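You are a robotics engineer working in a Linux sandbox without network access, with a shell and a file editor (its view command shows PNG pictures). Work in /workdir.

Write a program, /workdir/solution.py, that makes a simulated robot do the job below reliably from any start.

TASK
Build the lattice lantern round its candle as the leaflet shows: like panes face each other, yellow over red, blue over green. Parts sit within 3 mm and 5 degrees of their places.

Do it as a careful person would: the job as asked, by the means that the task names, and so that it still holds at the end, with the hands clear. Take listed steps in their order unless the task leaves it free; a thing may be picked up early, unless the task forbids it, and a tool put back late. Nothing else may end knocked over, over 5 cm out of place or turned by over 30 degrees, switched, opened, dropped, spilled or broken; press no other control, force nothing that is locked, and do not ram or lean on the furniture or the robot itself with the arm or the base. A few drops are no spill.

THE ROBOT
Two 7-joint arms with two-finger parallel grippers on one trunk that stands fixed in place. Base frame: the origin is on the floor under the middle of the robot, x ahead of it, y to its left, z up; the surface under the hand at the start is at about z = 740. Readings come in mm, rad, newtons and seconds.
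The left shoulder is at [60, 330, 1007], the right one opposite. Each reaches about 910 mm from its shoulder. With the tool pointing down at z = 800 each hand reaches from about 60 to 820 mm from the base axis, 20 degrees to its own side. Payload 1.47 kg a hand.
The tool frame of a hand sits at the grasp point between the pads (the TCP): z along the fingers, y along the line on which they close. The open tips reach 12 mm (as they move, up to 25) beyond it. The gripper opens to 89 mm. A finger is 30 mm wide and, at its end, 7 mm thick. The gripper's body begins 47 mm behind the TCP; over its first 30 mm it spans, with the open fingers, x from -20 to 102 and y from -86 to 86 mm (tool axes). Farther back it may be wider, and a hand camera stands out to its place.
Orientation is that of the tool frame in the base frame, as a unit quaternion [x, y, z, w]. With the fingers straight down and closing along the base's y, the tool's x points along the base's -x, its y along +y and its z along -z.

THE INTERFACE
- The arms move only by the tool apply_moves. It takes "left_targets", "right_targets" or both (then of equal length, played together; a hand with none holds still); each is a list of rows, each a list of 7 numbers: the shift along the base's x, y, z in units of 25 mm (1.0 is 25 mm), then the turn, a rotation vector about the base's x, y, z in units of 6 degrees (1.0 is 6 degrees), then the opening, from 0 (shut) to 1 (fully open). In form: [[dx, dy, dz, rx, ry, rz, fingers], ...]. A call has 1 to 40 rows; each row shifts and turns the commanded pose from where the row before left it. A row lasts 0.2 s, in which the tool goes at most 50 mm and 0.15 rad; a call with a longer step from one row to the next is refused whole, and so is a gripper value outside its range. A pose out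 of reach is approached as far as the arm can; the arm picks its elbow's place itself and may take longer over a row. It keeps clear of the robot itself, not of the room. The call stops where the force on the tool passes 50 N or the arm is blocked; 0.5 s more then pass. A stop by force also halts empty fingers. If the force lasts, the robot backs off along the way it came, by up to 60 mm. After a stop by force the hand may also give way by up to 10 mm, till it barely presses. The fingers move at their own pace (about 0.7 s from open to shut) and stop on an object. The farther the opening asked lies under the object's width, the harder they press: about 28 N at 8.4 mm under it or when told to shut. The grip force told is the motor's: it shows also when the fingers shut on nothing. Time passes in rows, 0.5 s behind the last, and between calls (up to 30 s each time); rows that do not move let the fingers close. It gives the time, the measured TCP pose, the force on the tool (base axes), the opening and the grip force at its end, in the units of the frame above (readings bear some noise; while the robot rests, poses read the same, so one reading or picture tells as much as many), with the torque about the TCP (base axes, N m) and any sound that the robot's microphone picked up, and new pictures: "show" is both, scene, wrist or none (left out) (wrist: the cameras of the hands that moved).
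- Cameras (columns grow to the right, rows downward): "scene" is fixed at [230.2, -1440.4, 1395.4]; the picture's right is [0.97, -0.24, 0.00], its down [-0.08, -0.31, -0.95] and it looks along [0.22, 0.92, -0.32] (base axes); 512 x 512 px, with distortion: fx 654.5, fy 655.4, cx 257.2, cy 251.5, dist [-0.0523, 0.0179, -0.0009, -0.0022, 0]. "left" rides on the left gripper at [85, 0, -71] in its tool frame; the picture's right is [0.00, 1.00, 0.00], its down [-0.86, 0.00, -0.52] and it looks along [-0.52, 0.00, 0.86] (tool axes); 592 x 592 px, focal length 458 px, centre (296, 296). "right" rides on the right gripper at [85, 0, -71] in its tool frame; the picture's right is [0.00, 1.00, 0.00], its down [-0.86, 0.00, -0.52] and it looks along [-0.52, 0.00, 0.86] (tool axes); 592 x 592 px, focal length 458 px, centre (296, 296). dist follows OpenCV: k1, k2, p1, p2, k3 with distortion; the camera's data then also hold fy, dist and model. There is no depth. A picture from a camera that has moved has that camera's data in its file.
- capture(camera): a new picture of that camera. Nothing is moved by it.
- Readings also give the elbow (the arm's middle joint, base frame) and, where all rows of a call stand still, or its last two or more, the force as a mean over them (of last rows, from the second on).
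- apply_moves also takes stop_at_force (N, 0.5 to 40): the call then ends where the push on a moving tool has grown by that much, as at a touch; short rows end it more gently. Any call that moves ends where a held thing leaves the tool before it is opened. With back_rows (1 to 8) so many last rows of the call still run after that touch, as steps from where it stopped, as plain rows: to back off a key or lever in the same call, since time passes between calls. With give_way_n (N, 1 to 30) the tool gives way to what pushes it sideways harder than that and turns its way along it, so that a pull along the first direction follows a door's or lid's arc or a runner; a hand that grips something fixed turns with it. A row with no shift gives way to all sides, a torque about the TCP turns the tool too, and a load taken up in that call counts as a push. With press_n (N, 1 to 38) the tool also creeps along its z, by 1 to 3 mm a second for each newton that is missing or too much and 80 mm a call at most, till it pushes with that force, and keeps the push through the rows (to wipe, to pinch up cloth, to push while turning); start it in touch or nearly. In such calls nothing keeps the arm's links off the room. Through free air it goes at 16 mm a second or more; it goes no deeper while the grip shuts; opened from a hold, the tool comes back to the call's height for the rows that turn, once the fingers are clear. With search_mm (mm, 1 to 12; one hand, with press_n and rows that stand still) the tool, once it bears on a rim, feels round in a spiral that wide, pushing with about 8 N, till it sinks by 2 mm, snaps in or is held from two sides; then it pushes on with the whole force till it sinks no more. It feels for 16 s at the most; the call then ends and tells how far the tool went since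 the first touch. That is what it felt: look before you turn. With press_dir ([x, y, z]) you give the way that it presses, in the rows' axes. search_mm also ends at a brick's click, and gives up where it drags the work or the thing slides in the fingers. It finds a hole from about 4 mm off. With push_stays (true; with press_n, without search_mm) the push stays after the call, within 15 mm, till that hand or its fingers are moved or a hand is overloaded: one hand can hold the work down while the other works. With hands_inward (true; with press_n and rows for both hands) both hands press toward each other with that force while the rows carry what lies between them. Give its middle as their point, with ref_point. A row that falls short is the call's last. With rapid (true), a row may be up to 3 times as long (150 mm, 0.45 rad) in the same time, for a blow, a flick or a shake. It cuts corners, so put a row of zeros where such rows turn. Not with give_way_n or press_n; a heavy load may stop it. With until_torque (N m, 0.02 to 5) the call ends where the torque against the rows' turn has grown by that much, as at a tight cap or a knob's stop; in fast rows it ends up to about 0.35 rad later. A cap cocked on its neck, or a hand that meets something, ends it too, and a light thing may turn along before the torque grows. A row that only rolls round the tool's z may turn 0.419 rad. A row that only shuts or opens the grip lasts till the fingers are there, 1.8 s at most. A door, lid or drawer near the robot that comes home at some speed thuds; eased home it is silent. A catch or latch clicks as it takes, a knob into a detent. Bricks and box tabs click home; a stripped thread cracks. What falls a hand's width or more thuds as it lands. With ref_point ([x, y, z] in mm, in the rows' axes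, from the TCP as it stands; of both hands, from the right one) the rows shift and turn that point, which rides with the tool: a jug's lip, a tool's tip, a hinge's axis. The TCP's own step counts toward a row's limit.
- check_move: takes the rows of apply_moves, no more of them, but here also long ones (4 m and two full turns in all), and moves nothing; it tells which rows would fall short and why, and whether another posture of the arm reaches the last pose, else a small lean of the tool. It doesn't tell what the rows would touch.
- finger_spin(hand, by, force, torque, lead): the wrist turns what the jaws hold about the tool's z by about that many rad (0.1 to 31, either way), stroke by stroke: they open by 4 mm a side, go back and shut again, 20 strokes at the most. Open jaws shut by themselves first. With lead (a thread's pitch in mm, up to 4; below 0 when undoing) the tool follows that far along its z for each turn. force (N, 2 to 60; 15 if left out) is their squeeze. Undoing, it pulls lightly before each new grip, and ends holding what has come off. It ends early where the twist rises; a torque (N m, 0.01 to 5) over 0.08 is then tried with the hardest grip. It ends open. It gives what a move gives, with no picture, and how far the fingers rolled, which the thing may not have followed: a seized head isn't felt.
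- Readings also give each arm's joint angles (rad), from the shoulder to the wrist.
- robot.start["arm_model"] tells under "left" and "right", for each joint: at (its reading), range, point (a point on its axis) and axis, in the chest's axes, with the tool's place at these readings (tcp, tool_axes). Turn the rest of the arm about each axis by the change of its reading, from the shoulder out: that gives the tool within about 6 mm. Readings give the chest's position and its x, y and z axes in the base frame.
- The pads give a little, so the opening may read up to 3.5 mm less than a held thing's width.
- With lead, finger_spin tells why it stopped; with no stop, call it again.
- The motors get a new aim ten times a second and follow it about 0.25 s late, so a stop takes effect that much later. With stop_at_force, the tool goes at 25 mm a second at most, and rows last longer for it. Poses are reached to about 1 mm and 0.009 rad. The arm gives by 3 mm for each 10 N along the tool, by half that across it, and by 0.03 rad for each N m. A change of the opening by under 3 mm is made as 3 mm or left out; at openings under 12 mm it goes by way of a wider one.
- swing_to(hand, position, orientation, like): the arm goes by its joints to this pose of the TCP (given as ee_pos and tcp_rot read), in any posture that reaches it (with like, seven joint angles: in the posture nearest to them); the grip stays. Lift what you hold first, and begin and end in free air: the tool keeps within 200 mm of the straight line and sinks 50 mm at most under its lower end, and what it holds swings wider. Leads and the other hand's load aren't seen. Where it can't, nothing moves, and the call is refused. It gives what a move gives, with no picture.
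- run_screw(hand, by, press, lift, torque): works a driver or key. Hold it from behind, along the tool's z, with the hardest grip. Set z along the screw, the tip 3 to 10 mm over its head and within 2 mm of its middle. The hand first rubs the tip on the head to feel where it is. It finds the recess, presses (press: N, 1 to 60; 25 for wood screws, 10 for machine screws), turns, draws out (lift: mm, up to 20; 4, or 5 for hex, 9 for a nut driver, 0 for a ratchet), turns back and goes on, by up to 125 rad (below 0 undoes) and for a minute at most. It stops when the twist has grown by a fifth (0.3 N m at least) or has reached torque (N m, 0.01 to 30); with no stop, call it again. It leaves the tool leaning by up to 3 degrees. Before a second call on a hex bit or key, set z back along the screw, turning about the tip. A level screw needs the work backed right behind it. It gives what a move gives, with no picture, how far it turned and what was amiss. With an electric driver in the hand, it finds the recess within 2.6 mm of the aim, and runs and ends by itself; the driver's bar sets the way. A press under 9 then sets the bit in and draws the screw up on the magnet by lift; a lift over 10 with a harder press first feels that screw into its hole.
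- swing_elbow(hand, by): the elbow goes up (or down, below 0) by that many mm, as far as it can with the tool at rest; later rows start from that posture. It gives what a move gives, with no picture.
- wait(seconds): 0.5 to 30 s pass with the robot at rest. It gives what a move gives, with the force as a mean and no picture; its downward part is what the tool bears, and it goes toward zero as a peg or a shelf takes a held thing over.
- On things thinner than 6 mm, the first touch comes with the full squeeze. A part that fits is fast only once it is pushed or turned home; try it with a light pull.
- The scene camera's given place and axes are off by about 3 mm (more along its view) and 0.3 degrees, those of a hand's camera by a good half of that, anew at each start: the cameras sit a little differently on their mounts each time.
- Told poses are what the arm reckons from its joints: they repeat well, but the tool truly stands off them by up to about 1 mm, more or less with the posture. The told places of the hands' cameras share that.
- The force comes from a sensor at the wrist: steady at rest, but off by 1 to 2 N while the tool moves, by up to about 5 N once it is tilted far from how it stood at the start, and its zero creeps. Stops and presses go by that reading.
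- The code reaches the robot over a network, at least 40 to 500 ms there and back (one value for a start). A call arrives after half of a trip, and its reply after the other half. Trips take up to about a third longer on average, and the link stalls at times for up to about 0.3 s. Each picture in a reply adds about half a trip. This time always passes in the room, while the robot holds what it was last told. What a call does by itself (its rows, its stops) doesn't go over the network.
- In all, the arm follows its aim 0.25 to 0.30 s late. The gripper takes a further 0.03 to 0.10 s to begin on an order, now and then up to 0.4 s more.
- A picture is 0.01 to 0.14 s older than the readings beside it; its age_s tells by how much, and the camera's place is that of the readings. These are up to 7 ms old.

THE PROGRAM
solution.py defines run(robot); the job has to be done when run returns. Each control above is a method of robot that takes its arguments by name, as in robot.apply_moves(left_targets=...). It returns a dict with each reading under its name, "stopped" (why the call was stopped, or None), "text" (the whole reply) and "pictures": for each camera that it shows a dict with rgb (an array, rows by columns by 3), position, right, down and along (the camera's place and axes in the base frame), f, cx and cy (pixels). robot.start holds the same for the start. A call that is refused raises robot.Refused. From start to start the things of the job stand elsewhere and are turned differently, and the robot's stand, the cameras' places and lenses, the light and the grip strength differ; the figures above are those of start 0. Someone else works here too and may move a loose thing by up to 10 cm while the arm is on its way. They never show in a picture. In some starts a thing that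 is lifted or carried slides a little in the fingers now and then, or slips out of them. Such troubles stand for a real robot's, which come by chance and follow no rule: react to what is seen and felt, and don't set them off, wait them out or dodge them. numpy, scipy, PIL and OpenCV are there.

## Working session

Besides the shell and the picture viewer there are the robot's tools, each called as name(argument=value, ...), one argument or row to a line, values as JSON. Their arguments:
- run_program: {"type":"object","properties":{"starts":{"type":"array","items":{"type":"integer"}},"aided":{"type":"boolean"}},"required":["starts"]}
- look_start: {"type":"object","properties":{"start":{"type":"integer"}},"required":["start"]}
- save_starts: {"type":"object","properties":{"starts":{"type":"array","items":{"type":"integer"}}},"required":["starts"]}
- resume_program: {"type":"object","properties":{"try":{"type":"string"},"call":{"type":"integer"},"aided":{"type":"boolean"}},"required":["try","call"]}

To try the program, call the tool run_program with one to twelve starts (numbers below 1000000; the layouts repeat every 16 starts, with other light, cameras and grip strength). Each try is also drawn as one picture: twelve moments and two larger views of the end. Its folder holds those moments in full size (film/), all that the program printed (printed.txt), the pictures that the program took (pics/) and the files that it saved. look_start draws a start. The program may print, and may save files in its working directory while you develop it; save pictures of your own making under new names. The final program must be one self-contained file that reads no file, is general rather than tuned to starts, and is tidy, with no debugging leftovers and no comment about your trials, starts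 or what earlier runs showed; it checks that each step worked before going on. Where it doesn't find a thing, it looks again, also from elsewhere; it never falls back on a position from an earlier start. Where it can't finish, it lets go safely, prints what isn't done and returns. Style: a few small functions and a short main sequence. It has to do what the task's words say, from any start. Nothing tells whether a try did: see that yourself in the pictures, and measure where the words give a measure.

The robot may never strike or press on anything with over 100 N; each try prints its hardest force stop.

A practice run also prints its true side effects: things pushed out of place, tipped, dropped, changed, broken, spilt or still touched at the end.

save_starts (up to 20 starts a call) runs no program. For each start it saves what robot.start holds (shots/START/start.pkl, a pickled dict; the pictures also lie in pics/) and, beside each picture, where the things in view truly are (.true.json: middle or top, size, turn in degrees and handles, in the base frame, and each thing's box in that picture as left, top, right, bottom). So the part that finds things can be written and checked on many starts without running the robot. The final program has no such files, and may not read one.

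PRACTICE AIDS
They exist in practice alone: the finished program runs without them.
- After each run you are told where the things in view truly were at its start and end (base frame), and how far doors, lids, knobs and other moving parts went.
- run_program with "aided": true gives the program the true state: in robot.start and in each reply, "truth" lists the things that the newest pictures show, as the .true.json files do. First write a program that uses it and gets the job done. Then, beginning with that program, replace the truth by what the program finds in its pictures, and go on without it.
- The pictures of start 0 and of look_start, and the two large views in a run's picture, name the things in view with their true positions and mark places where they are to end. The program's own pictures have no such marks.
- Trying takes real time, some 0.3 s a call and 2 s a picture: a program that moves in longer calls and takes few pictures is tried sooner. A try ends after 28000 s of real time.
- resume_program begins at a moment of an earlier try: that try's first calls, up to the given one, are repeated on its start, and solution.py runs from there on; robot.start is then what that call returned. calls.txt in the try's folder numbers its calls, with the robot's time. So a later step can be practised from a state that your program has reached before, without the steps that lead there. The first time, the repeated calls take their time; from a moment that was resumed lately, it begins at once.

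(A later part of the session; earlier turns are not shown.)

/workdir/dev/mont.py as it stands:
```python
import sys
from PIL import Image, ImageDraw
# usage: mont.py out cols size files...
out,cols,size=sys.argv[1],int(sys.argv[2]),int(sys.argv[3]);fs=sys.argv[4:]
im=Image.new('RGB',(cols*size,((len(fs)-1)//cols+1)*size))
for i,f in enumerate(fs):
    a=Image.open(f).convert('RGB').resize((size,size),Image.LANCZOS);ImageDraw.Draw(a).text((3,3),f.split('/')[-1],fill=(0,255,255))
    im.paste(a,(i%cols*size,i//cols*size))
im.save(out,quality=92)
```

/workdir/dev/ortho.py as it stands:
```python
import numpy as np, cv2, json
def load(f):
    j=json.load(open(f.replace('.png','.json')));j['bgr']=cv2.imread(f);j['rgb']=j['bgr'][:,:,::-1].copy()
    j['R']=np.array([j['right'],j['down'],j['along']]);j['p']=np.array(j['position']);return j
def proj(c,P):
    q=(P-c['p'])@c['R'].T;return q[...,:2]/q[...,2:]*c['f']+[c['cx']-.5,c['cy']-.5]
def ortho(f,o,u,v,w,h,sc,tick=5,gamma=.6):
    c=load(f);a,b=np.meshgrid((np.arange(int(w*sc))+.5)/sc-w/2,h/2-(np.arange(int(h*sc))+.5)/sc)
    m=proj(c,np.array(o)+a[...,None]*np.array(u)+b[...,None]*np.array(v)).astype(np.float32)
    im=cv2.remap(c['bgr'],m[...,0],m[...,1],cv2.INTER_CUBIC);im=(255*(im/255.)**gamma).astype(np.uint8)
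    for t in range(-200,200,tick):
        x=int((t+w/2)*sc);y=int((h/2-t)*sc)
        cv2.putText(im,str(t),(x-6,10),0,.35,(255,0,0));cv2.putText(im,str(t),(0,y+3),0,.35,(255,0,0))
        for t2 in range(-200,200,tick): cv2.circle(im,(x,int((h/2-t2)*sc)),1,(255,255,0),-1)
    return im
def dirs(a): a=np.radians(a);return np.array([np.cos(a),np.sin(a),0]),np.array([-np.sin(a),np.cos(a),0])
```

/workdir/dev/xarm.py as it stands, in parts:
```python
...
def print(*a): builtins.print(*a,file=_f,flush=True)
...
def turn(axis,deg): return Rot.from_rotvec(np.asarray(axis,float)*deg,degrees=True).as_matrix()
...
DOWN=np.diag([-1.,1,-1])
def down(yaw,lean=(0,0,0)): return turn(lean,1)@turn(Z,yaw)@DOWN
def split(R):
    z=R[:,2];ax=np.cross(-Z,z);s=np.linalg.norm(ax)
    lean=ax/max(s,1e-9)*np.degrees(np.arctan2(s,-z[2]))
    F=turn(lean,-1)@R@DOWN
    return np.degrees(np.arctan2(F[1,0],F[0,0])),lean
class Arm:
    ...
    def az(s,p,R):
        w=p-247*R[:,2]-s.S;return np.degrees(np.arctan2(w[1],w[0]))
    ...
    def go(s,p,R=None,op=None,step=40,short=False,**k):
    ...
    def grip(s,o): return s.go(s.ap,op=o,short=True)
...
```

```bash
cd /workdir; d=$(ls -d runs/* | tail -1); echo $d; ls $d/pics/*.png | xargs -n1 basename | tr '\n' ' '; cat $d/out.txt | awk '/handover/{h=1} {if(!h || /^r/) sub(/ q \[[^]]*\]/,""); print}' | cut -c1-430 | sed 's/  */ /g; s/, /,/g'
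```

```text
runs/008_start9
000_left.png 000_right.png 000_scene.png 029_left.png 034_scene.png 040_left.png 048_right.png 050_right.png 052_right.png 055_right.png 058_right.png 061_right.png 062_scene.png 063_left.png 071_right.png 073_right.png 074_scene.png 082_right.png 083_scene.png 084_left.png r 4 [ 449.3 -249.9 999.8] e [-0.7 0.1 -0.2] [ 0.22 -0.06 0.09] F [-0.2,0.1,0.1] op 88.8 
tips
l 41 [500.9 299.2 999.6] e [ 0.9 -0.8 -0.4] [0.18 0.19 0.35] F [0.0,0.2,-0.1] op 88.8 
l 8 [520.5 59.1 799. ] e [ 0.5 -0.9 -1. ] [0.11 0.03 0.49] F [-0.7,0.2,-0.1] op 88.8 
l 1 [521. 59.1 799.7] e [ 1. -0.9 -0.3] [0.11 0.03 0.49] F [-0.1,-0.1,0.0] op 88.8 
l 46 [521.2 59.4 752. ] e [ 1.2 -0.6 7. ] [0. 0. 0.49] F [0.1,0.1,0.5] op 88.8 stopped in row 40 (left hand): the force on the tool changed by as much as was asked; the commanded pose now lies on the row's line,as far along as the tool got ["stopped in row 40 (left hand): the force on the tool changed by as much as was asked; the commanded pose now lies on the row's line,as far along as the tool got"]
l 1 [519.6 60.3 771.4] e [-0.4 0.3 -0.6] [ 0.11 0.03 -0. ] F [0.1,0.2,-0.2] op 88.8 
l 1 [519.5 60.3 772. ] e [-0.5 0.3 0. ] [0. 0. 0.] F [0.2,-0.1,0.1] op 70.0 
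l 23 [520.1 59.7 758.7] e [ 0.1 -0.3 13.7] [0. 0. 0.] F [0.1,0.0,0.7] op 70.0 stopped in row 13 (left hand): the force on the tool changed by as much as was asked; the commanded pose now lies on the row's line,as far along as the tool got ["stopped in row 13 (left hand): the force on the tool changed by as much as was asked; the commanded pose now lies on the row's line,as far along as the tool got"]
l 1 [519.3 60.2 772.1] e [-0.7 0.2 0.1] [ 0.11 0.03 -0. ] F [0.3,0.2,0.0] op 70.0 
l 1 [519.4 60. 772.2] e [-0.6 0. 0.2] [0. 0. 0.] F [0.2,0.1,-0.1] op 40.0 
l 23 [519.6 59.8 764.1] e [-0.4 -0.2 19.1] [0. 0. 0.] F [0.1,0.2,0.3] op 40.0 stopped in row 9 (left hand): the force on the tool changed by as much as was asked; the commanded pose now lies on the row's line,as far along as the tool got ["stopped in row 9 (left hand): the force on the tool changed by as much as was asked; the commanded pose now lies on the row's line,as far along as the tool got"]
l 1 [520.4 60.4 771.6] e [ 0.4 0.4 -0.4] [ 0.11 0.03 -0. ] F [0.1,0.0,0.2] op 40.0 
l 1 [520.4 60.3 771.6] e [ 0.4 0.3 -0.4] [ 0.11 0.03 -0. ] F [0.1,0.0,0.3] op 20.0 
l 23 [520.8 59.8 765.2] e [ 0.8 -0.2 20.2] [ 0.11 0.03 -0. ] F [0.2,0.3,0.7] op 20.0 stopped in row 8 (left hand): the force on the tool changed by as much as was asked; the commanded pose now lies on the row's line,as far along as the tool got ["stopped in row 8 (left hand): the force on the tool changed by as much as was asked; the commanded pose now lies on the row's line,as far along as the tool got"]
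l 1 [519.5 60.8 771.9] e [-0.5 0.8 -0.1] [0. 0. 0.] F [0.4,0.1,0.3] op 20.0 
l 1 [519.6 60.7 772.2] e [-0.4 0.7 0.2] [0. 0. 0.] F [0.3,0.0,0.2] op 4.0 
l 23 [519.8 60.6 764.7] e [-0.2 0.6 19.7] [0. 0. 0.] F [0.2,0.1,0.2] op 4.0 stopped in row 8 (left hand): the force on the tool changed by as much as was asked; the commanded pose now lies on the row's line,as far along as the tool got ["stopped in row 8 (left hand): the force on the tool changed by as much as was asked; the commanded pose now lies on the row's line,as far along as the tool got"]
l 1 [519.5 60.3 771.6] e [-0.5 0.3 -0.4] [0. 0. 0.] F [0.2,0.1,0.0] op 4.0 
base
l 2 [519.5 60.5 849.8] e [-0.5 0.5 -0.2] [-0.19 -0.17 -0. ] F [0.2,0.4,0.1] op 60.0 
l 6 [713.5 40.4 830.2] e [-0.5 0.4 0.2] [-0.21 0.09 -0.3 ] F [0.2,0.4,0.2] op 60.0 
l 10 [711.1 40.1 793.9] e [-0.9 0.1 -0.1] [-0.21 0.21 -0.18] F [0.0,0.1,-0.1] op 60.0 
l 1 [711.4 40.3 794.4] e [-0.6 0.3 0.4] [-0.23 0.09 0.04] F [0.1,-0.1,0.0] op 37.6 
l 4 [711.6 40.8 797.1] e [-0.4 0.8 -2.9] [-0.21 0.32 -0.18] F [0.4,0.1,-7.4] op 37.6 
[0.5,0.1,-7.9]
l 15 [571.7 20.5 800. ] e [ 0.1 -0.3 2.9] [-0.01 -0.11 -0. ] F [0.1,0.0,-7.9] op 37.6 
l 6 [571.7 21.1 794.3] e [0.1 0.3 5.2] [-0.01 -0.11 0.11] F [-1.6,0.8,-2.3] op 37.6 
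l 1 [571.8 21.1 794.5] e [0.1 0. 0.2] [0. 0. 0.] F [0.2,0.0,0.0] op 59.6 
l 3 [571.8 21.3 892.6] e [ 0.1 0.2 -1.7] [0. 0. 0.] F [0.4,-0.1,0.1] op 59.6 
handover
l 13 [ 478.9 249.3 1018.2] e [-1.1 -0.7 -1.8] [ 0.32 -0. -0.16] F [0.4,0.1,0.1] op 68.4 q [ 0.06 -0.17 0.13 2.08 0.02 1.24 -1.4 ] 
r 8 [ 479.5 -200.7 1079.9] e [-0.5 -0.7 -0.1] [ 0. -0.16 0.16] F [-0.2,-0.1,0.0] op 29.6 
l 12 [479.8 9.6 998.1] e [-0.2 -0.4 -1.9] [ 0.17 -0.29 -0.29] F [0.0,-0.2,-0.1] op 68.4 q [ 0.17 0.21 0.02 2.28 1.72 1.45 -2.5 ] 
r 23 [ 479.9 -120.3 1079.7] e [-0.1 -0.3 -0.3] [0.24 0.08 0. ] F [0.0,-0.1,0.1] op 29.6 
r 7 [ 478.9 60. 1177.5] e [ -1.1 -40. -22.5] [0.08 0.24 0.16] F [0.0,0.3,0.0] op 29.6 ['right hand out of reach,approached as far as the arm can: row 6 (row 6: the arm is stretched; short by 10.0 mm and 0.0 rad)']
l 1 [479.7 9.4 997.9] e [-0.3 -0.6 -2.1] [ 0.23 -0.23 -0.23] F [0.2,0.0,0.1] op 3.2 q [ 0.17 0.21 0.02 2.28 1.72 1.45 -2.5 ] 
l 1 [479.7 9.4 997.9] e [-0.3 -0.6 -2.1] [ 0.23 -0.23 -0.23] F [0.3,0.1,0.1] op 30.4 q [ 0.17 0.21 0.02 2.28 1.72 1.45 -2.5 ] 
l 1 [479.7 9.4 997.9] e [-0.3 -0.6 -2.1] [ 0.23 -0.23 -0.23] F [0.3,0.0,0.1] op 69.2 q [ 0.17 0.21 0.02 2.28 1.72 1.45 -2.5 ] 
r 12 [ 479.8 0.3 1100. ] e [-0.2 0.3 0. ] [ 0.11 -0.46 0.23] F [0.1,0.0,0.4] op 29.6 
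r 9 [ 480.6 -0.1 1014.3] e [ 0.6 -0.1 -0.7] [-0. -0.34 0. ] F [-0.1,0.1,0.3] op 29.6 
r 3 [ 480.3 -0.4 1099.9] e [ 0.3 -0.4 -0.1] [ 0.11 -0.23 0. ] F [0.1,0.0,0.2] op 29.6 
r 12 [ 480.4 -200.3 1199.7] e [ 0.4 -0.3 -0.3] [ 0.08 -0.24 -0.32] F [0.0,0.2,0.0] op 29.6 
l 12 [479.8 9.2 998.2] e [-0.2 -0.8 -1.8] [-0.16 0. -0.32] F [0.3,0.0,0.2] op 69.2 q [ 0.14 0.21 0.05 2.28 1.72 1.45 -0.93] 
l 1 [479.9 9.3 998.2] e [-0.1 -0.7 -1.8] [-0.16 -0.16 -0.32] F [0.3,0.0,0.2] op 3.6 q [ 0.14 0.21 0.05 2.28 1.72 1.45 -0.93] 
r 8 [ 494.1 15. 1199.5] e [ -5.9 -85. -0.5] [ 0.16 -0.32 -0.16] F [0.1,0.2,0.1] op 29.6 ['right hand out of reach,approached as far as the arm can: row 6 (row 6: the arm is stretched; short by 10.0 mm and 0.0 rad)']
r 5 [ 493.1 16.9 1198.3] e [ -6.9 -163.1 -1.7] [-0.16 0.16 -0. ] F [0.0,0.1,0.0] op 29.6 ['right hand out of reach,approached as far as the arm can: row 1 (row 1: the arm is stretched; short by 31.0 mm and 0.0 rad)']
r 6 [ 481. -199.3 1199.6] e [ 1. 0.7 -0.4] [0. 0. 0.] F [0.3,0.0,0.2] op 29.6 
l 12 [479.4 9.7 998. ] e [-0.6 -0.3 -2. ] [ 0.06 -0.17 0.06] F [0.4,0.0,0.3] op 3.6 q [0.12 0.2 0.08 2.28 1.72 1.44 0.64] 
l 1 [479.4 9.8 998.1] e [-0.6 -0.2 -1.9] [ 0.06 -0.06 0.06] F [0.4,0.0,0.2] op 29.6 q [0.12 0.2 0.08 2.28 1.72 1.44 0.64] 
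r 5 [ 480.2 -100.1 1045.7] e [ 0.2 -0.1 0.7] [ 0.08 -0.08 0. ] F [-0.1,0.0,0.2] op 49.6 
r 11 [ 480.8 0.7 1045.7] e [0.8 0.7 0.7] [0. 0. 0.] F [0.1,0.2,0.1] op 50.0 
r 4 [ 480.8 -148.9 1045.2] e [0.8 1.1 0.2] [0. 0. 0.] F [0.1,0.2,0.4] op 49.6 
{'stopped': None,'text': 'right hand would fall short: row 1 (row 1: the arm is stretched; short by 286.0 mm and 0.0 rad; no clear posture reaches the last pose from here)','right hand would fall short': 'row 1 (row 1: the arm is stretched; short by 286.0 mm and 0.0 rad; no clear posture reaches the last pose from here)','truth': [{'name': 'lantern base','centre': [574.0,21.0,758.0],'size': [128.0,128.0,37.0],'yaw': 
{'stopped': None,'text': 'every row is in reach','every row is in reach': '','truth': [{'name': 'lantern base','centre': [574.0,21.0,758.0],'size': [128.0,128.0,37.0],'yaw': 70.0,'tilt': 0,'foot_top_z': [740.0,777.0]},{'name': 'grooved post','centre': [722.0,399.0,818.0],'size': [20.0,20.0,137.0],'yaw': -90.0,'tilt': 0,'foot_top_z': [750.0,887.0]},{'name': 'grooved post','centre': [722.0,343.0,818.0
```

```bash
cd /workdir
d=runs/008_start9/pics; python3 dev/mont.py pics/a.jpg 3 520 $d/050_right.png $d/052_right.png $d/073_right.png $d/062_scene.png $d/074_scene.png $d/083_scene.png
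```

```text
(no output)
```

View /workdir/pics/a.jpg

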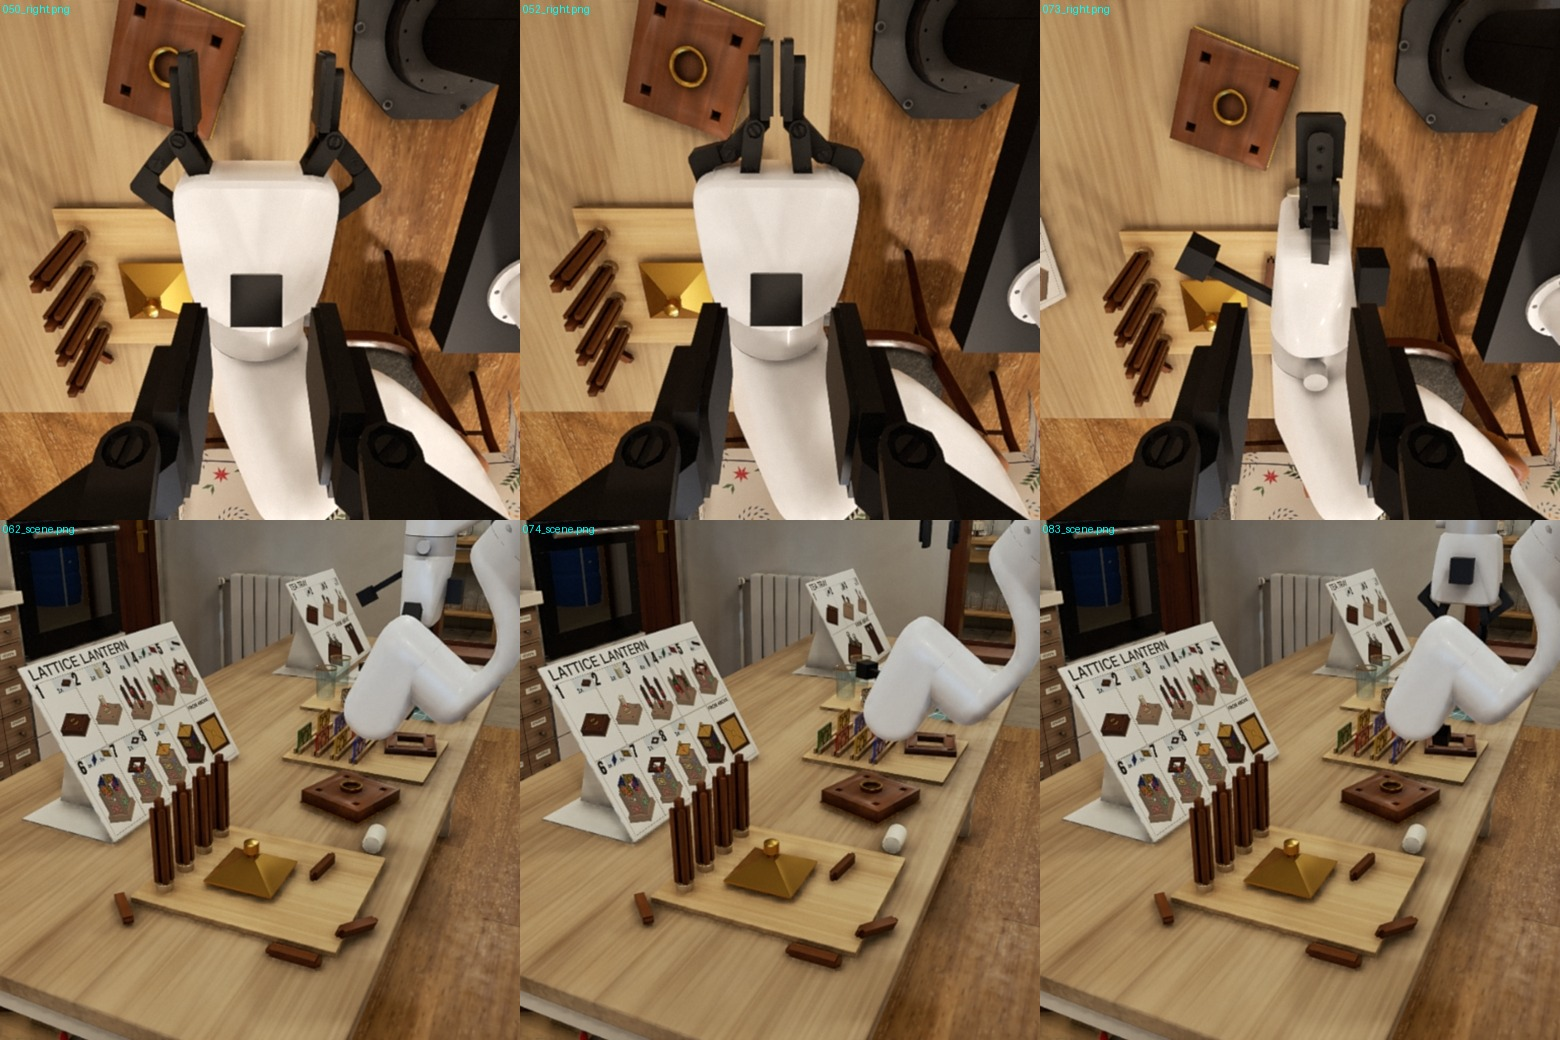

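```bash
cd /workdir/dev; cat > t.py <<'E'
from ortho import *
d='../runs/008_start9/pics/';X,Y,Z=np.eye(3)
a=ortho(d+'050_right.png',[479.8,9.5+60,998],-X,-Y,180,180,2.8,10,.7)
b=ortho(d+'052_right.png',[479.8,9.5+60,998],-X,-Y,180,180,2.8,10,.7)
c=ortho(d+'073_right.png',[479.8+20,9.5+60,998],-X,-Y,180,180,2.8,10,.7)
cv2.imwrite('../pics/a.jpg',np.hstack([a,b,c]))
d='../runs/006_start0/pics/'
def tri(name,*obs):
    A=np.zeros((3,3));b=np.zeros(3);cs=[]
    for f,u,v in obs:
        c=load(f if '/' in f else d+f+'.png');r=np.array([(u-296)/c['f'],(v-296)/c['f'],1])@c['R'];r/=np.linalg.norm(r);M=np.eye(3)-np.outer(r,r);A+=M;b+=M@c['p'];cs.append(c)
    P=np.linalg.solve(A,b);print(name,P.round(1),[(proj(c,P)+.5-o[1:]).round(0).tolist() for c,o in zip(cs,obs)]);return P
a=tri('roof c1',('036_left',128,236),('009_left',244,214),('011_left',244,289),('019_left',375,427))
b=tri('roof c2',('036_left',332,292),('009_left',73,222),('011_left',70,298),('022_left',225,533))
c=tri('roof c3',('036_left',416,81),('009_left',116,358),('022_left',333,368),('025_left',272,436))
print(np.linalg.norm(a-b),np.linalg.norm(c-b))
tri('knob top',('036_left',250,198),('009_left',156,331),('011_left',142,409),('022_left',149,545))
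tri('wick tip',('030_left',382,187),('033_left',310,114))
tri('wick foot',('030_left',366,187),('033_left',306,138))
a=tri('fr1',('045_right',184,89),('047_right',198,296));b=tri('fr2',('045_right',464,89),('047_right',165,39));c=tri('fr3',('045_right',425,322),('047_right',464,37));e=tri('fr4',('045_right',208,323),('047_right',424,294))
print(np.linalg.norm(a-b),np.linalg.norm(c-b),np.linalg.norm(c-e))
a=tri('fi1',('045_right',252,155),('047_right',248,250));b=tri('fi2',('045_right',391,155),('047_right',241,112));print(np.linalg.norm(a-b))
a=tri('fh1',('045_right',218,122),('047_right',224,271));b=tri('fh2',('045_right',425,122),('047_right',205,76));print(np.linalg.norm(a-b))
D='../runs/005_start0/pics/'
a=tri('bs1',(D+'008_left.png',189,89),(D+'011_left.png',206,284));b=tri('bs2',(D+'008_left.png',413,98),(D+'011_left.png',384,290))
a=tri('bs1',(D+'008_left.png',189,89),(D+'011_left.png',414,100));b=tri('bs2',(D+'008_left.png',413,98),(D+'011_left.png',384,290));print(np.linalg.norm(a-b))
E
python3 t.py
```

```text
roof c1 [675.9 323.9 762. ] [[-2.0, 1.0], [-0.0, 0.0], [-2.0, 0.0], [-2.0, -2.0]]
roof c2 [650.2 421.7 764.8] [[11.0, -33.0], [9.0, 35.0], [3.0, 36.0], [-124.0, -19.0]]
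roof c3 [566.6 407.5 740.2] [[-30.0, -27.0], [25.0, -14.0], [-39.0, 111.0], [1.0, -61.0]]
101.19230094146114 88.26145078495648
knob top [623.2 371.1 803.8] [[-1.0, -0.0], [1.0, 0.0], [-0.0, -2.0], [2.0, 2.0]]
wick tip [401.7 264.9 759.3] [[-0.0, 0.0], [-0.0, -0.0]]
wick foot [407.8 265.2 761.2] [[-2.0, 3.0], [-2.0, -3.0]]
fr1 [ 435.1 -286.2  773.2] [[1.0, -1.0], [0.0, 0.0]]
fr2 [ 434.5 -186.2  768.9] [[2.0, -2.0], [2.0, 2.0]]
fr3 [ 536.2 -185.2  769.2] [[0.0, -0.0], [0.0, 0.0]]
fr4 [ 537.7 -288.   768.6] [[1.0, -1.0], [1.0, 1.0]]
100.09963844269083 101.65576316156441 102.7989713190268
fi1 [ 458.3 -263.7  772. ] [[-0.0, 0.0], [-0.0, -0.0]]
fi2 [ 458.7 -209.7  767.5] [[1.0, -1.0], [1.0, 1.0]]
54.210197322656576
fh1 [ 446.9 -276.   768.6] [[0.0, -1.0], [0.0, 0.0]]
fh2 [ 446.5 -197.8  766.2] [[1.0, -1.0], [1.0, 1.0]]
78.1385509792288
bs1 [534.6  11.5 877.9] [[-8.0, 213.0], [198.0, 9.0]]
bs2 [515.3  73.5 770.5] [[-1.0, -1.0], [-1.0, 1.0]]
bs1 [512.5  -6.2 770.8] [[-1.0, -1.0], [-1.0, 1.0]]
bs2 [515.3  73.5 770.5] [[-1.0, -1.0], [-1.0, 1.0]]
79.68008043497073
```

View /workdir/pics/a.jpg

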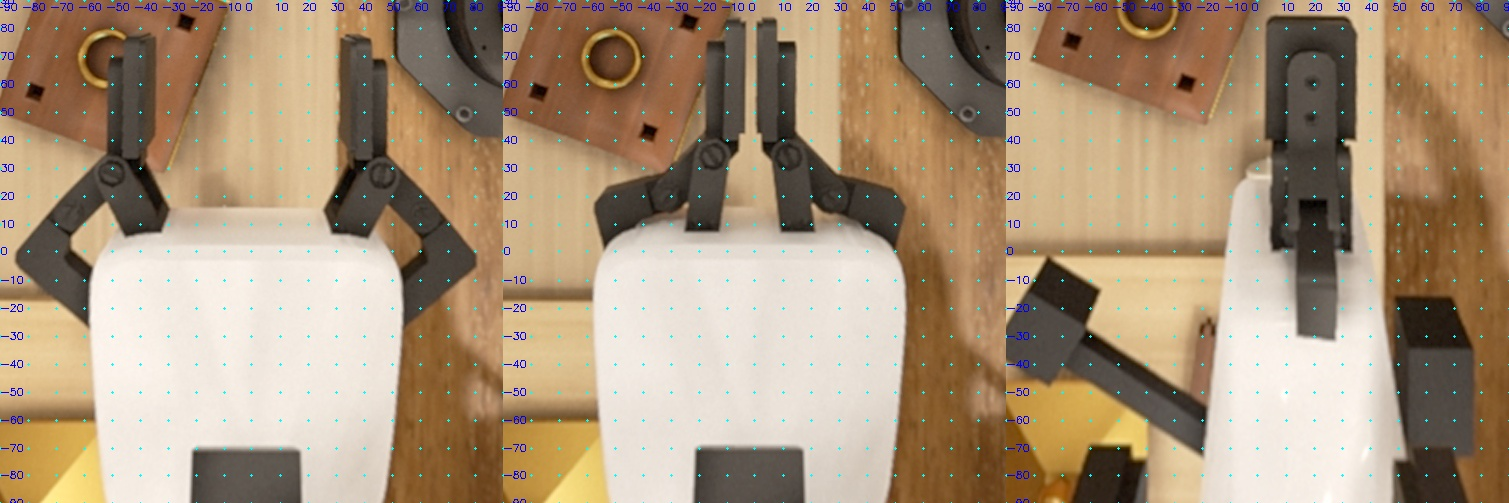

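```bash
cd /workdir
sed -i "s/^        print(s.side\[0\],n.*/        if d['stopped'] or extra or np.linalg.norm(s.p-p)>3: print('   ',s.side[0],n,s.p,'e',s.p-p,'F',d[s.side+'_contact_force'],'op',d[s.side+'_opening'],[e[:150] for e in extra if 'as much as was asked' not in e])/" dev/xarm.py
cat dev/xarm.py > solution.py; cat >> solution.py <<'E'
def reach(A,p,R):
    w=np.array(p)-247*R[:,2]-A.S;a=w@R[:,2];return 649-np.hypot(a,np.sqrt(w@w-a*a)-76)
def psi(A,p,R): return (A.sg*(split(R)[0]-A.az(np.array(p),R)))%360
def ok(A,p,R): return reach(A,p,R)>6 and 14<psi(A,p,R)<346
def look(A,t,dist,yaw,tag,tilt=0):
    for lean in (0,8,16,24,32):
        a=np.radians(A.az(np.array(t),DOWN));R=down(yaw,lean*np.array([np.sin(a),-np.cos(a),0]))@turn(Y,-tilt)
        p=np.array(t)-R@(np.array([85,0,-71])+dist*np.array([-.4,0,.917]))
        if reach(A,p,R)>8: break
    A.go(p,R);return cap(A,tag)
LOG=[]
def cap(A,tag):
    d=A.r.capture(camera=A.side);LOG.append(dict(tag=tag,side=A.side,pic=d['pictures'][A.side],truth=d.get('truth'),read={k:v for k,v in LAST[0].items() if k not in('text','truth','pictures')}));return d
LAST=[None]
_u=Arm.upd
def upd(s,d): _u(s,d);LAST[0]=d
Arm.upd=upd
def near(d,name,p):
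    c=[t for t in d['truth'] if name in t['name']]
    return min(c,key=lambda t:np.linalg.norm(np.array(t['centre'])-p)) if c else None
def inhand(A,d,name,tag):
    t=near(d,name,A.p)
    if t: print('  ',tag,'inhand',(A.R.T@(np.array(t['centre'])-A.p)).round(1),'yaw',round((t['yaw']-split(A.R)[0]+45)%90-45,1),'tilt',t['tilt'],'op',A.d[A.side+'_opening'],A.d[A.side+'_grasp_force'])
def park(A,B):
    a=-A.sg*75;R=down(a)@turn(Y,-25)
    A.go(B+[0,0,110]-R@(np.array([85,0,-71])+380*np.array([-.5,0,.866])),R,op=89)
def move(A,O,name,c,goal,dz,op,sym):
    print(name,c)
    t=near(LAST[0],name,c);ys=[t['yaw']+k for k in range(0,360,sym)]
    p=np.array(t['centre'])+[0,0,dz]
    ys=[y for y in ys if ok(A,p+[0,0,25],down(y))]
    if not ys: print('unreachable');return
    y=min(ys,key=lambda y:abs(psi(A,p,down(y))-180))
    A.go([*A.ap[:2],max(A.ap[2],960)],op=60)
    d=look(A,p-[0,0,12],230 if 'post' not in name else 170,y,'pre '+name)
    t=near(d,name,c)
    if np.linalg.norm(np.array(t['centre'])-c)>2: print('MOVED',t);return
    A.go(p+[0,0,45],down(y),op=op);d=A.go(p,step=5,stop_at_force=10)
    t=near(d,name,c)
    if np.linalg.norm(np.array(t['centre'])-c)>2: print('MOVED late',t);A.go(p+[0,0,100]);return
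    d=A.grip(0);inhand(A,d,name,'grip');print('   F',d[A.side+'_contact_force'])
    d=A.go(p+[0,0,25],step=8);inhand(A,d,name,'lift')
    H=1020 if 'post' in name else 965
    q=np.array([*A.ap[:2],H])
    while reach(A,q,A.aR)<8:q[0]-=3
    d=A.go(q);inhand(A,d,name,'up')
    def target():
        b=near(LAST[0],'base',p);R=turn(Z,b['yaw']);return np.array([*b['centre'][:2],770])+R@goal[:3]+[0,0,dz],b['yaw']+goal[3]
    g,gy=target()
    k=min([k for k in range(0,360,sym) if ok(A,g,down(gy+k))],key=lambda k:abs(psi(A,g,down(gy+k))-180))
    q=np.array([*g[:2],H])
    while reach(A,q,A.aR)<8:q[0]-=3
    d=A.go(q,down(gy+k));inhand(A,d,name,'carry')
    hz=g[2]+25 if 'post' in name else 905+dz+(24 if 'pane' in name else 7)
    A.go([*g[:2],hz]);d=cap(A,'hover '+name);inhand(A,d,name,'hover')
    if A.d[A.side+'_opening']<1: print('LOST',near(d,name,A.p));A.go(q,op=60);return
    if 'post' not in name: cap(O,'obs '+name)
    d=A.go(g-[0,0,5],step=4,stop_at_force=10);inhand(A,d,name,'down');print('   short',(A.p-g).round(1))
    A.grip(op-6);d=A.go([*g[:2],max(hz,940)],step=20);t=near(d,name,g-[0,0,dz]);print('   end',(np.array(t['centre'])-g+[0,0,dz]).round(1),t['tilt'],t['foot_top_z'])
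def run(robot):
    L=Arm(robot,'left');R=Arm(robot,'right');T=robot.start['truth'];B=np.array([*T[0]['centre'][:2],770])
    try:
        for A,O in((R,L),(L,R)):
            s=A.sg
            O.go([380,O.sg*380,1080],down(O.sg*270))
            A.go([430,s*200,1080],down(s*270));cap(A,'survey')
            A.go([430,s*250,1080],down(s*90));cap(A,'survey')
            A.go([660,s*230,1060],down(s*90));cap(A,'survey')
            A.go([660,s*330,1060],down(s*180));cap(A,'survey')
            A.go([660,s*330,1060],down(s*270));cap(A,'survey')
            for k,dist in((30,200),(130,280),(230,200),(320,280)): look(A,B,dist,A.az(B,DOWN)+s*k,'cal')
        if max(np.linalg.norm((B-A.S)[:2]) for A in(L,R))>615:
            a=np.radians(L.az(B,DOWN));D=down(np.degrees(a)+180,6*np.array([np.sin(a),-np.cos(a),0]))
            L.go(B+[0,0,70],D,op=60);L.go(B+[0,0,4]-20*D[:,2],step=5,stop_at_force=10);L.grip(0);L.go(L.ap+[0,0,8],step=4)
            G=B.copy();G[1]=min(B[1],80)
            while max(np.linalg.norm((G-A.S)[:2]) for A in(L,R))>610:G[0]-=2
            L.go(L.ap+G-B,step=15);L.go(L.ap-[0,0,9],step=2,stop_at_force=14);L.grip(60);d=L.go(L.ap+[0,0,150]);B=G;print('base',G,near(d,'base',G))
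        get=lambda n:[np.array(t['centre']) for t in T if n in t['name']]
        park(R,B)
        for c,g in zip(get('post'),[(40,40),(-40,40),(-40,-40),(40,-40)]): move(L,R,'post',c,[*g,56.5,0],57,36,90)
        L.go(L.ap+[-30,0,50]);park(L,B)
        S=[(0,40,0),(0,-40,0),(40,0,90),(-40,0,90)]
        for n,c,g in zip(['red','red','green','green'],get('red')+get('green'),S): move(R,L,n+' pane',c,[*g[:2],24,g[2]],33,20,180)
        R.go(R.ap+[-30,0,50]);park(R,B)
        rails=[np.array(t['centre']) for t in T if 'rail' in t['name'] and t['tilt']==0 and t['centre'][2]>755 and t['centre'][0]<get('post')[0][0]-110][:2]
        for c,g in zip(rails,S): move(L,R,'rail',c,[*g[:2],55,g[2]],20,28,180)
        L.go(L.ap+[-30,0,50]);park(L,B)
        for c,g in zip(get('yellow')[:len(rails)],S): move(R,L,'yellow pane',c,[*g[:2],86,g[2]],33,20,180)
    finally:
        pickle.dump(LOG,open('log.pkl','wb'))
E
df -h /workdir | tail -1
```

```text
/dev/vda        252G  1.6G   80G   2% /
```

run_program(
  starts=[13],
  aided=true,
)

```text
start 13: the program ran to its end; ended at 415 s after 221 calls; force stops 0; side effects: none; picture: runs/009_start13/film.png
truly, at the start (base frame, mm): lantern base middle [468.0, -24.0, 758.0], turned 34.0 degrees; grooved post middle [617.0, 347.0, 818.0], turned -87.0 degrees; grooved post middle [621.0, 291.0, 818.0], turned -87.0 degrees; grooved post middle [624.0, 236.0, 818.0], turned -87.0 degrees; grooved post middle [627.0, 180.0, 818.0], turned -87.0 degrees; red pane middle [566.0, -340.0, 774.0], turned -89.0 degrees; yellow pane middle [564.0, -230.0, 774.0], turned -89.0 degrees; cross rail middle [391.0, 171.0, 757.0], turned -72.0 degrees; green pane middle [644.0, -229.0, 774.0], turned -89.0 degrees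; blue pane middle [606.0, -340.0, 774.0], turned -89.0 degrees; cross rail middle [465.0, 154.0, 757.0], turned 147.0 degrees; red pane middle [604.0, -230.0, 774.0], turned -89.0 degrees; yellow pane middle [646.0, -339.0, 774.0], turned -89.0 degrees; cross rail middle [383.0, 323.0, 757.0], turned -77.0 degrees; green pane middle [526.0, -341.0, 774.0], turned -89.0 degrees; blue pane middle [524.0, -231.0, 774.0], turned -89.0 degrees
truly, at the end (base frame, mm): lantern base middle [468.0, -24.0, 758.0], turned 34.0 degrees; grooved post middle [479.0, 31.0, 823.0], turned -146.0 degrees; grooved post middle [412.0, -14.0, 824.0], turned -146.0 degrees; grooved post middle [458.0, -80.0, 823.0], turned -143.0 degrees; grooved post middle [524.0, -34.0, 824.0], turned -146.0 degrees; red pane middle [446.0, 9.0, 792.0], turned 33.0 degrees; yellow pane middle [444.0, 9.0, 854.0], turned -146.0 degrees; cross rail middle [446.0, 8.0, 823.0], turned 34.0 degrees; green pane middle [501.0, -2.0, 792.0], turned -56.0 degrees; blue pane middle [605.0, -339.0, 774.0], turned -89.0 degrees; cross rail middle [491.0, -56.0, 823.0], turned -146.0 degrees; red pane middle [491.0, -57.0, 792.0], turned -146.0 degrees; yellow pane middle [491.0, -57.0, 854.0], turned 34.0 degrees; cross rail middle [383.0, 323.0, 757.0], turned -77.0 degrees; green pane middle [434.0, -47.0, 792.0], turned 124.0 degrees; blue pane middle [523.0, -231.0, 774.0], turned -89.0 degrees
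```

```bash
cd /workdir; d=$(ls -d runs/* | tail -1); echo $d; du -sh $d; cat $d/out.txt | grep -vE " (lift|up|carry) inhand" | cut -c1-300 | sed 's/  */ /g; s/, /,/g; s/inhand//; s/ yaw//; s/ tilt//' | tr '\n' '|' | sed 's/|\([a-z]\)/\n\1/g'
```

```text
runs/009_start13
80M	runs/009_start13
 l 13 [469.5 -52.9 957.5] e [ 1.95 -1.9 1.74] F [0.3,0.0,0.0] op 88.9 []
post [617. 347. 818.]| grip  [-0.6 -0.8 55.1] 0.4 0 op 20.0 27.5| F [0.1,0.2,0.8]| hover  [-1.6 -0.8 57.3] 0.2 0 op 20.0 28.1| down  [-1.1 -0.5 55.3] 0.2 1 op 20.0 27.7| short [ 0.6 -0.5 -4.2]| end [ 0.2 -0.5 -3.5] 0 [755.0,892.0]
post [621. 291. 818.]| grip  [-1.5 -1.3 54.7] -0.5 0 op 20.3 28.2| F [0.2,0.0,0.7]| hover  [-1.7 -0.2 55.3] -0.5 0 op 20.0 27.9| down  [-0.3 -1.1 54.9] -0.5 1 op 20.0 27.8| short [-0.1 -0.2 -4.6]| end [ 0.5 -0.8 -3.5] 0 [755.0,892.0]
post [624. 236. 818.]| grip  [-0.4 -0.2 54.8] -0.6 1 op 20.0 28.4| F [0.1,-0.2,0.6]| hover  [-0.7 -0.2 55.6] 0.3 0 op 20.0 28.5| down  [-0.9 -1. 55. ] 0.3 0 op 20.0 28.1| short [ 0.5 -0.8 -4.5]| l 4 [457.6 -79.2 936.9] e [ 0.39 0.33 -3.1 ] F [-0.2,0.0,0.2] op 29.9 []| end [ 0.8 -0.5 -3.5] 0 [755.0,892.0]
post [627. 180. 818.]| grip  [-0.1 -0.1 57. ] 0.3 1 op 20.0 27.3| F [-0.2,0.0,0.4]| hover  [-0.2 -0.1 57.6] 0.2 0 op 20.0 28.1| down  [-0.3 -0.3 57.3] 0.2 0 op 20.0 27.4| short [ 0.5 -0.5 -2.2]| end [ 0.5 -0.2 -3.5] 0 [755.0,892.0]
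red pane [ 566. -340. 774.]| grip  [ 1.3 1. 33.2] -0.1 0 op 3.9 25.6| F [-0.5,-0.1,0.2]| hover  [ 2.2 -0.5 32.9] -0.3 0 op 3.9 25.5| r 36 [445.4 9. 825.6] e [-0.23 -0.16 3.6 ] F [-2.5,-1.7,1.6] op 3.9 []| down  [ 1.3 -0.5 33.6] 0.4 0 op 3.9 25.6| short [-0.2 -0.2 -1.4]| end [-0.6 -0.2 -2. ] 0 [768.0,816.0]
red pane [ 604. -230. 774.]| grip  [-1.5 0.2 32.4] 0.4 0 op 3.9 25.5| F [-0.1,-0.3,0.2]| hover  [-1.2 -0.5 33. ] 0.2 0 op 3.9 25.9| r 36 [491.8 -56.1 824.5] e [1.43 1.06 2.5 ] F [-1.2,-2.5,9.3] op 3.9 []| down  [-1.4 0.2 32.5] 0.1 0 op 3.9 26.1| short [ 1.4 1.1 -2.5]| r 7 [490.2 -58. 958.3] e [-0.17 -0.84 -3.7 ] F [-0.1,-0.3,-0.3] op 14.0 []| end [ 0.6 0.2 -2. ] 0 [768.0,816.0]
green pane [ 644. -229. 774.]| grip  [-0.4 0. 33. ] 0.1 0 op 3.9 25.5| F [0.0,-0.1,0.2]| hover  [-0. 0.2 33.5] 0.2 0 op 3.9 25.6| r 36 [500.8 -0.6 825. ] e [-0.36 1.03 3. ] F [-0.1,0.0,0.5] op 3.9 []| down  [-0.4 -0.2 33. ] 0.2 0 op 3.9 26.0| short [-0.4 1. -2. ]| end [-0.2 0.6 -2. ] 0 [768.0,816.0]
green pane [ 526. -341. 774.]| grip  [ 0.5 -0.3 33.2] -0.3 0 op 3.9 25.6| F [-0.3,-0.1,0.3]| hover  [ 1. -0.1 33.6] -0.1 0 op 3.9 25.7| r 36 [434.5 -46.9 825.3] e [-0.34 -0.53 3.3 ] F [1.2,-1.1,0.5] op 3.9 []| down  [ 0.3 -0.4 33.3] -0.1 0 op 3.9 26.0| short [-0.3 -0.5 -1.7]| end [-0.8 -0.6 -2. ] 0 [768.0,816.0]
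rail [391. 171. 757.]| grip  [ 1.5 -1.1 20.8] 0.2 0 op 12.0 27.6| F [0.2,0.5,0.6]| hover  [ 2.9 -0.2 21.2] 0.2 0 op 12.0 28.2| l 24 [446.8 10.4 918.3] e [ 1.17 1.24 78.3 ] F [0.3,0.1,0.9] op 12.0 []| down  [ 2.7 -0.2 19.3] 0.2 5 op 12.0 28.4| short [ 1.2 1.2 73.3]| end [-0.6 -1.2 -2. ] 0 [816.0,830.0]
rail [465. 154. 757.]| grip  [ 1.2 -0.9 19.9] 0.2 0 op 12.0 27.8| F [0.1,0.4,0.8]| hover  [ 1.8 0.5 19.5] 0.3 1 op 12.0 28.2| l 24 [490. -57.4 843.1] e [-0.37 -0.24 3.1 ] F [0.2,0.7,4.6] op 12.0 []| down  [ 1.6 -0.7 20.1] 0.3 1 op 12.0 28.5| short [-0.4 -0.2 -1.9]| end [ 0.6 1.2 -2. ] 0 [816.0,830.0]| l 2 [459.4 -56.8 987.1] e [-0.97 0.36 -2.9 ] F [0.2,0.5,0.5] op 22.1 []
yellow pane [ 564. -230. 774.]| grip  [ 0.7 -0.2 32.9] -0.1 0 op 3.9 25.7| F [-0.2,0.2,-0.1]| hover  [-0.5 -0.2 32.4] -0.3 0 op 3.9 26.1| r 20 [443.7 8.8 886.4] e [-1.93 -0.36 2.4 ] F [-1.4,-0.5,6.2] op 3.9 []| down  [ 0.4 -0.1 32.4] -0.3 0 op 3.9 25.8| short [-1.9 -0.4 -2.6]| end [-1.6 -1.2 -2. ] 0 [830.0,878.0]
yellow pane [ 646. -339. 774.]| r 16 [ 645.3 -346.3 931.7] e [ 0.18 -0.3 -3.21] F [-0.6,0.3,-0.2] op 60.1 []| grip  [-0. 0.4 32.9] -0.3 0 op 3.9 25.6| F [-0.5,0.2,0.1]| hover  [ 0.3 -0.5 32.4] -0.2 0 op 3.9 25.7| down  [-0.1 -0.3 32.4] -0.2 0 op 3.9 25.5| short [-0.2 -0. -2.6]| end [ 0.6 0.2 -2. ] 0 [830.0,878.0]|
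```

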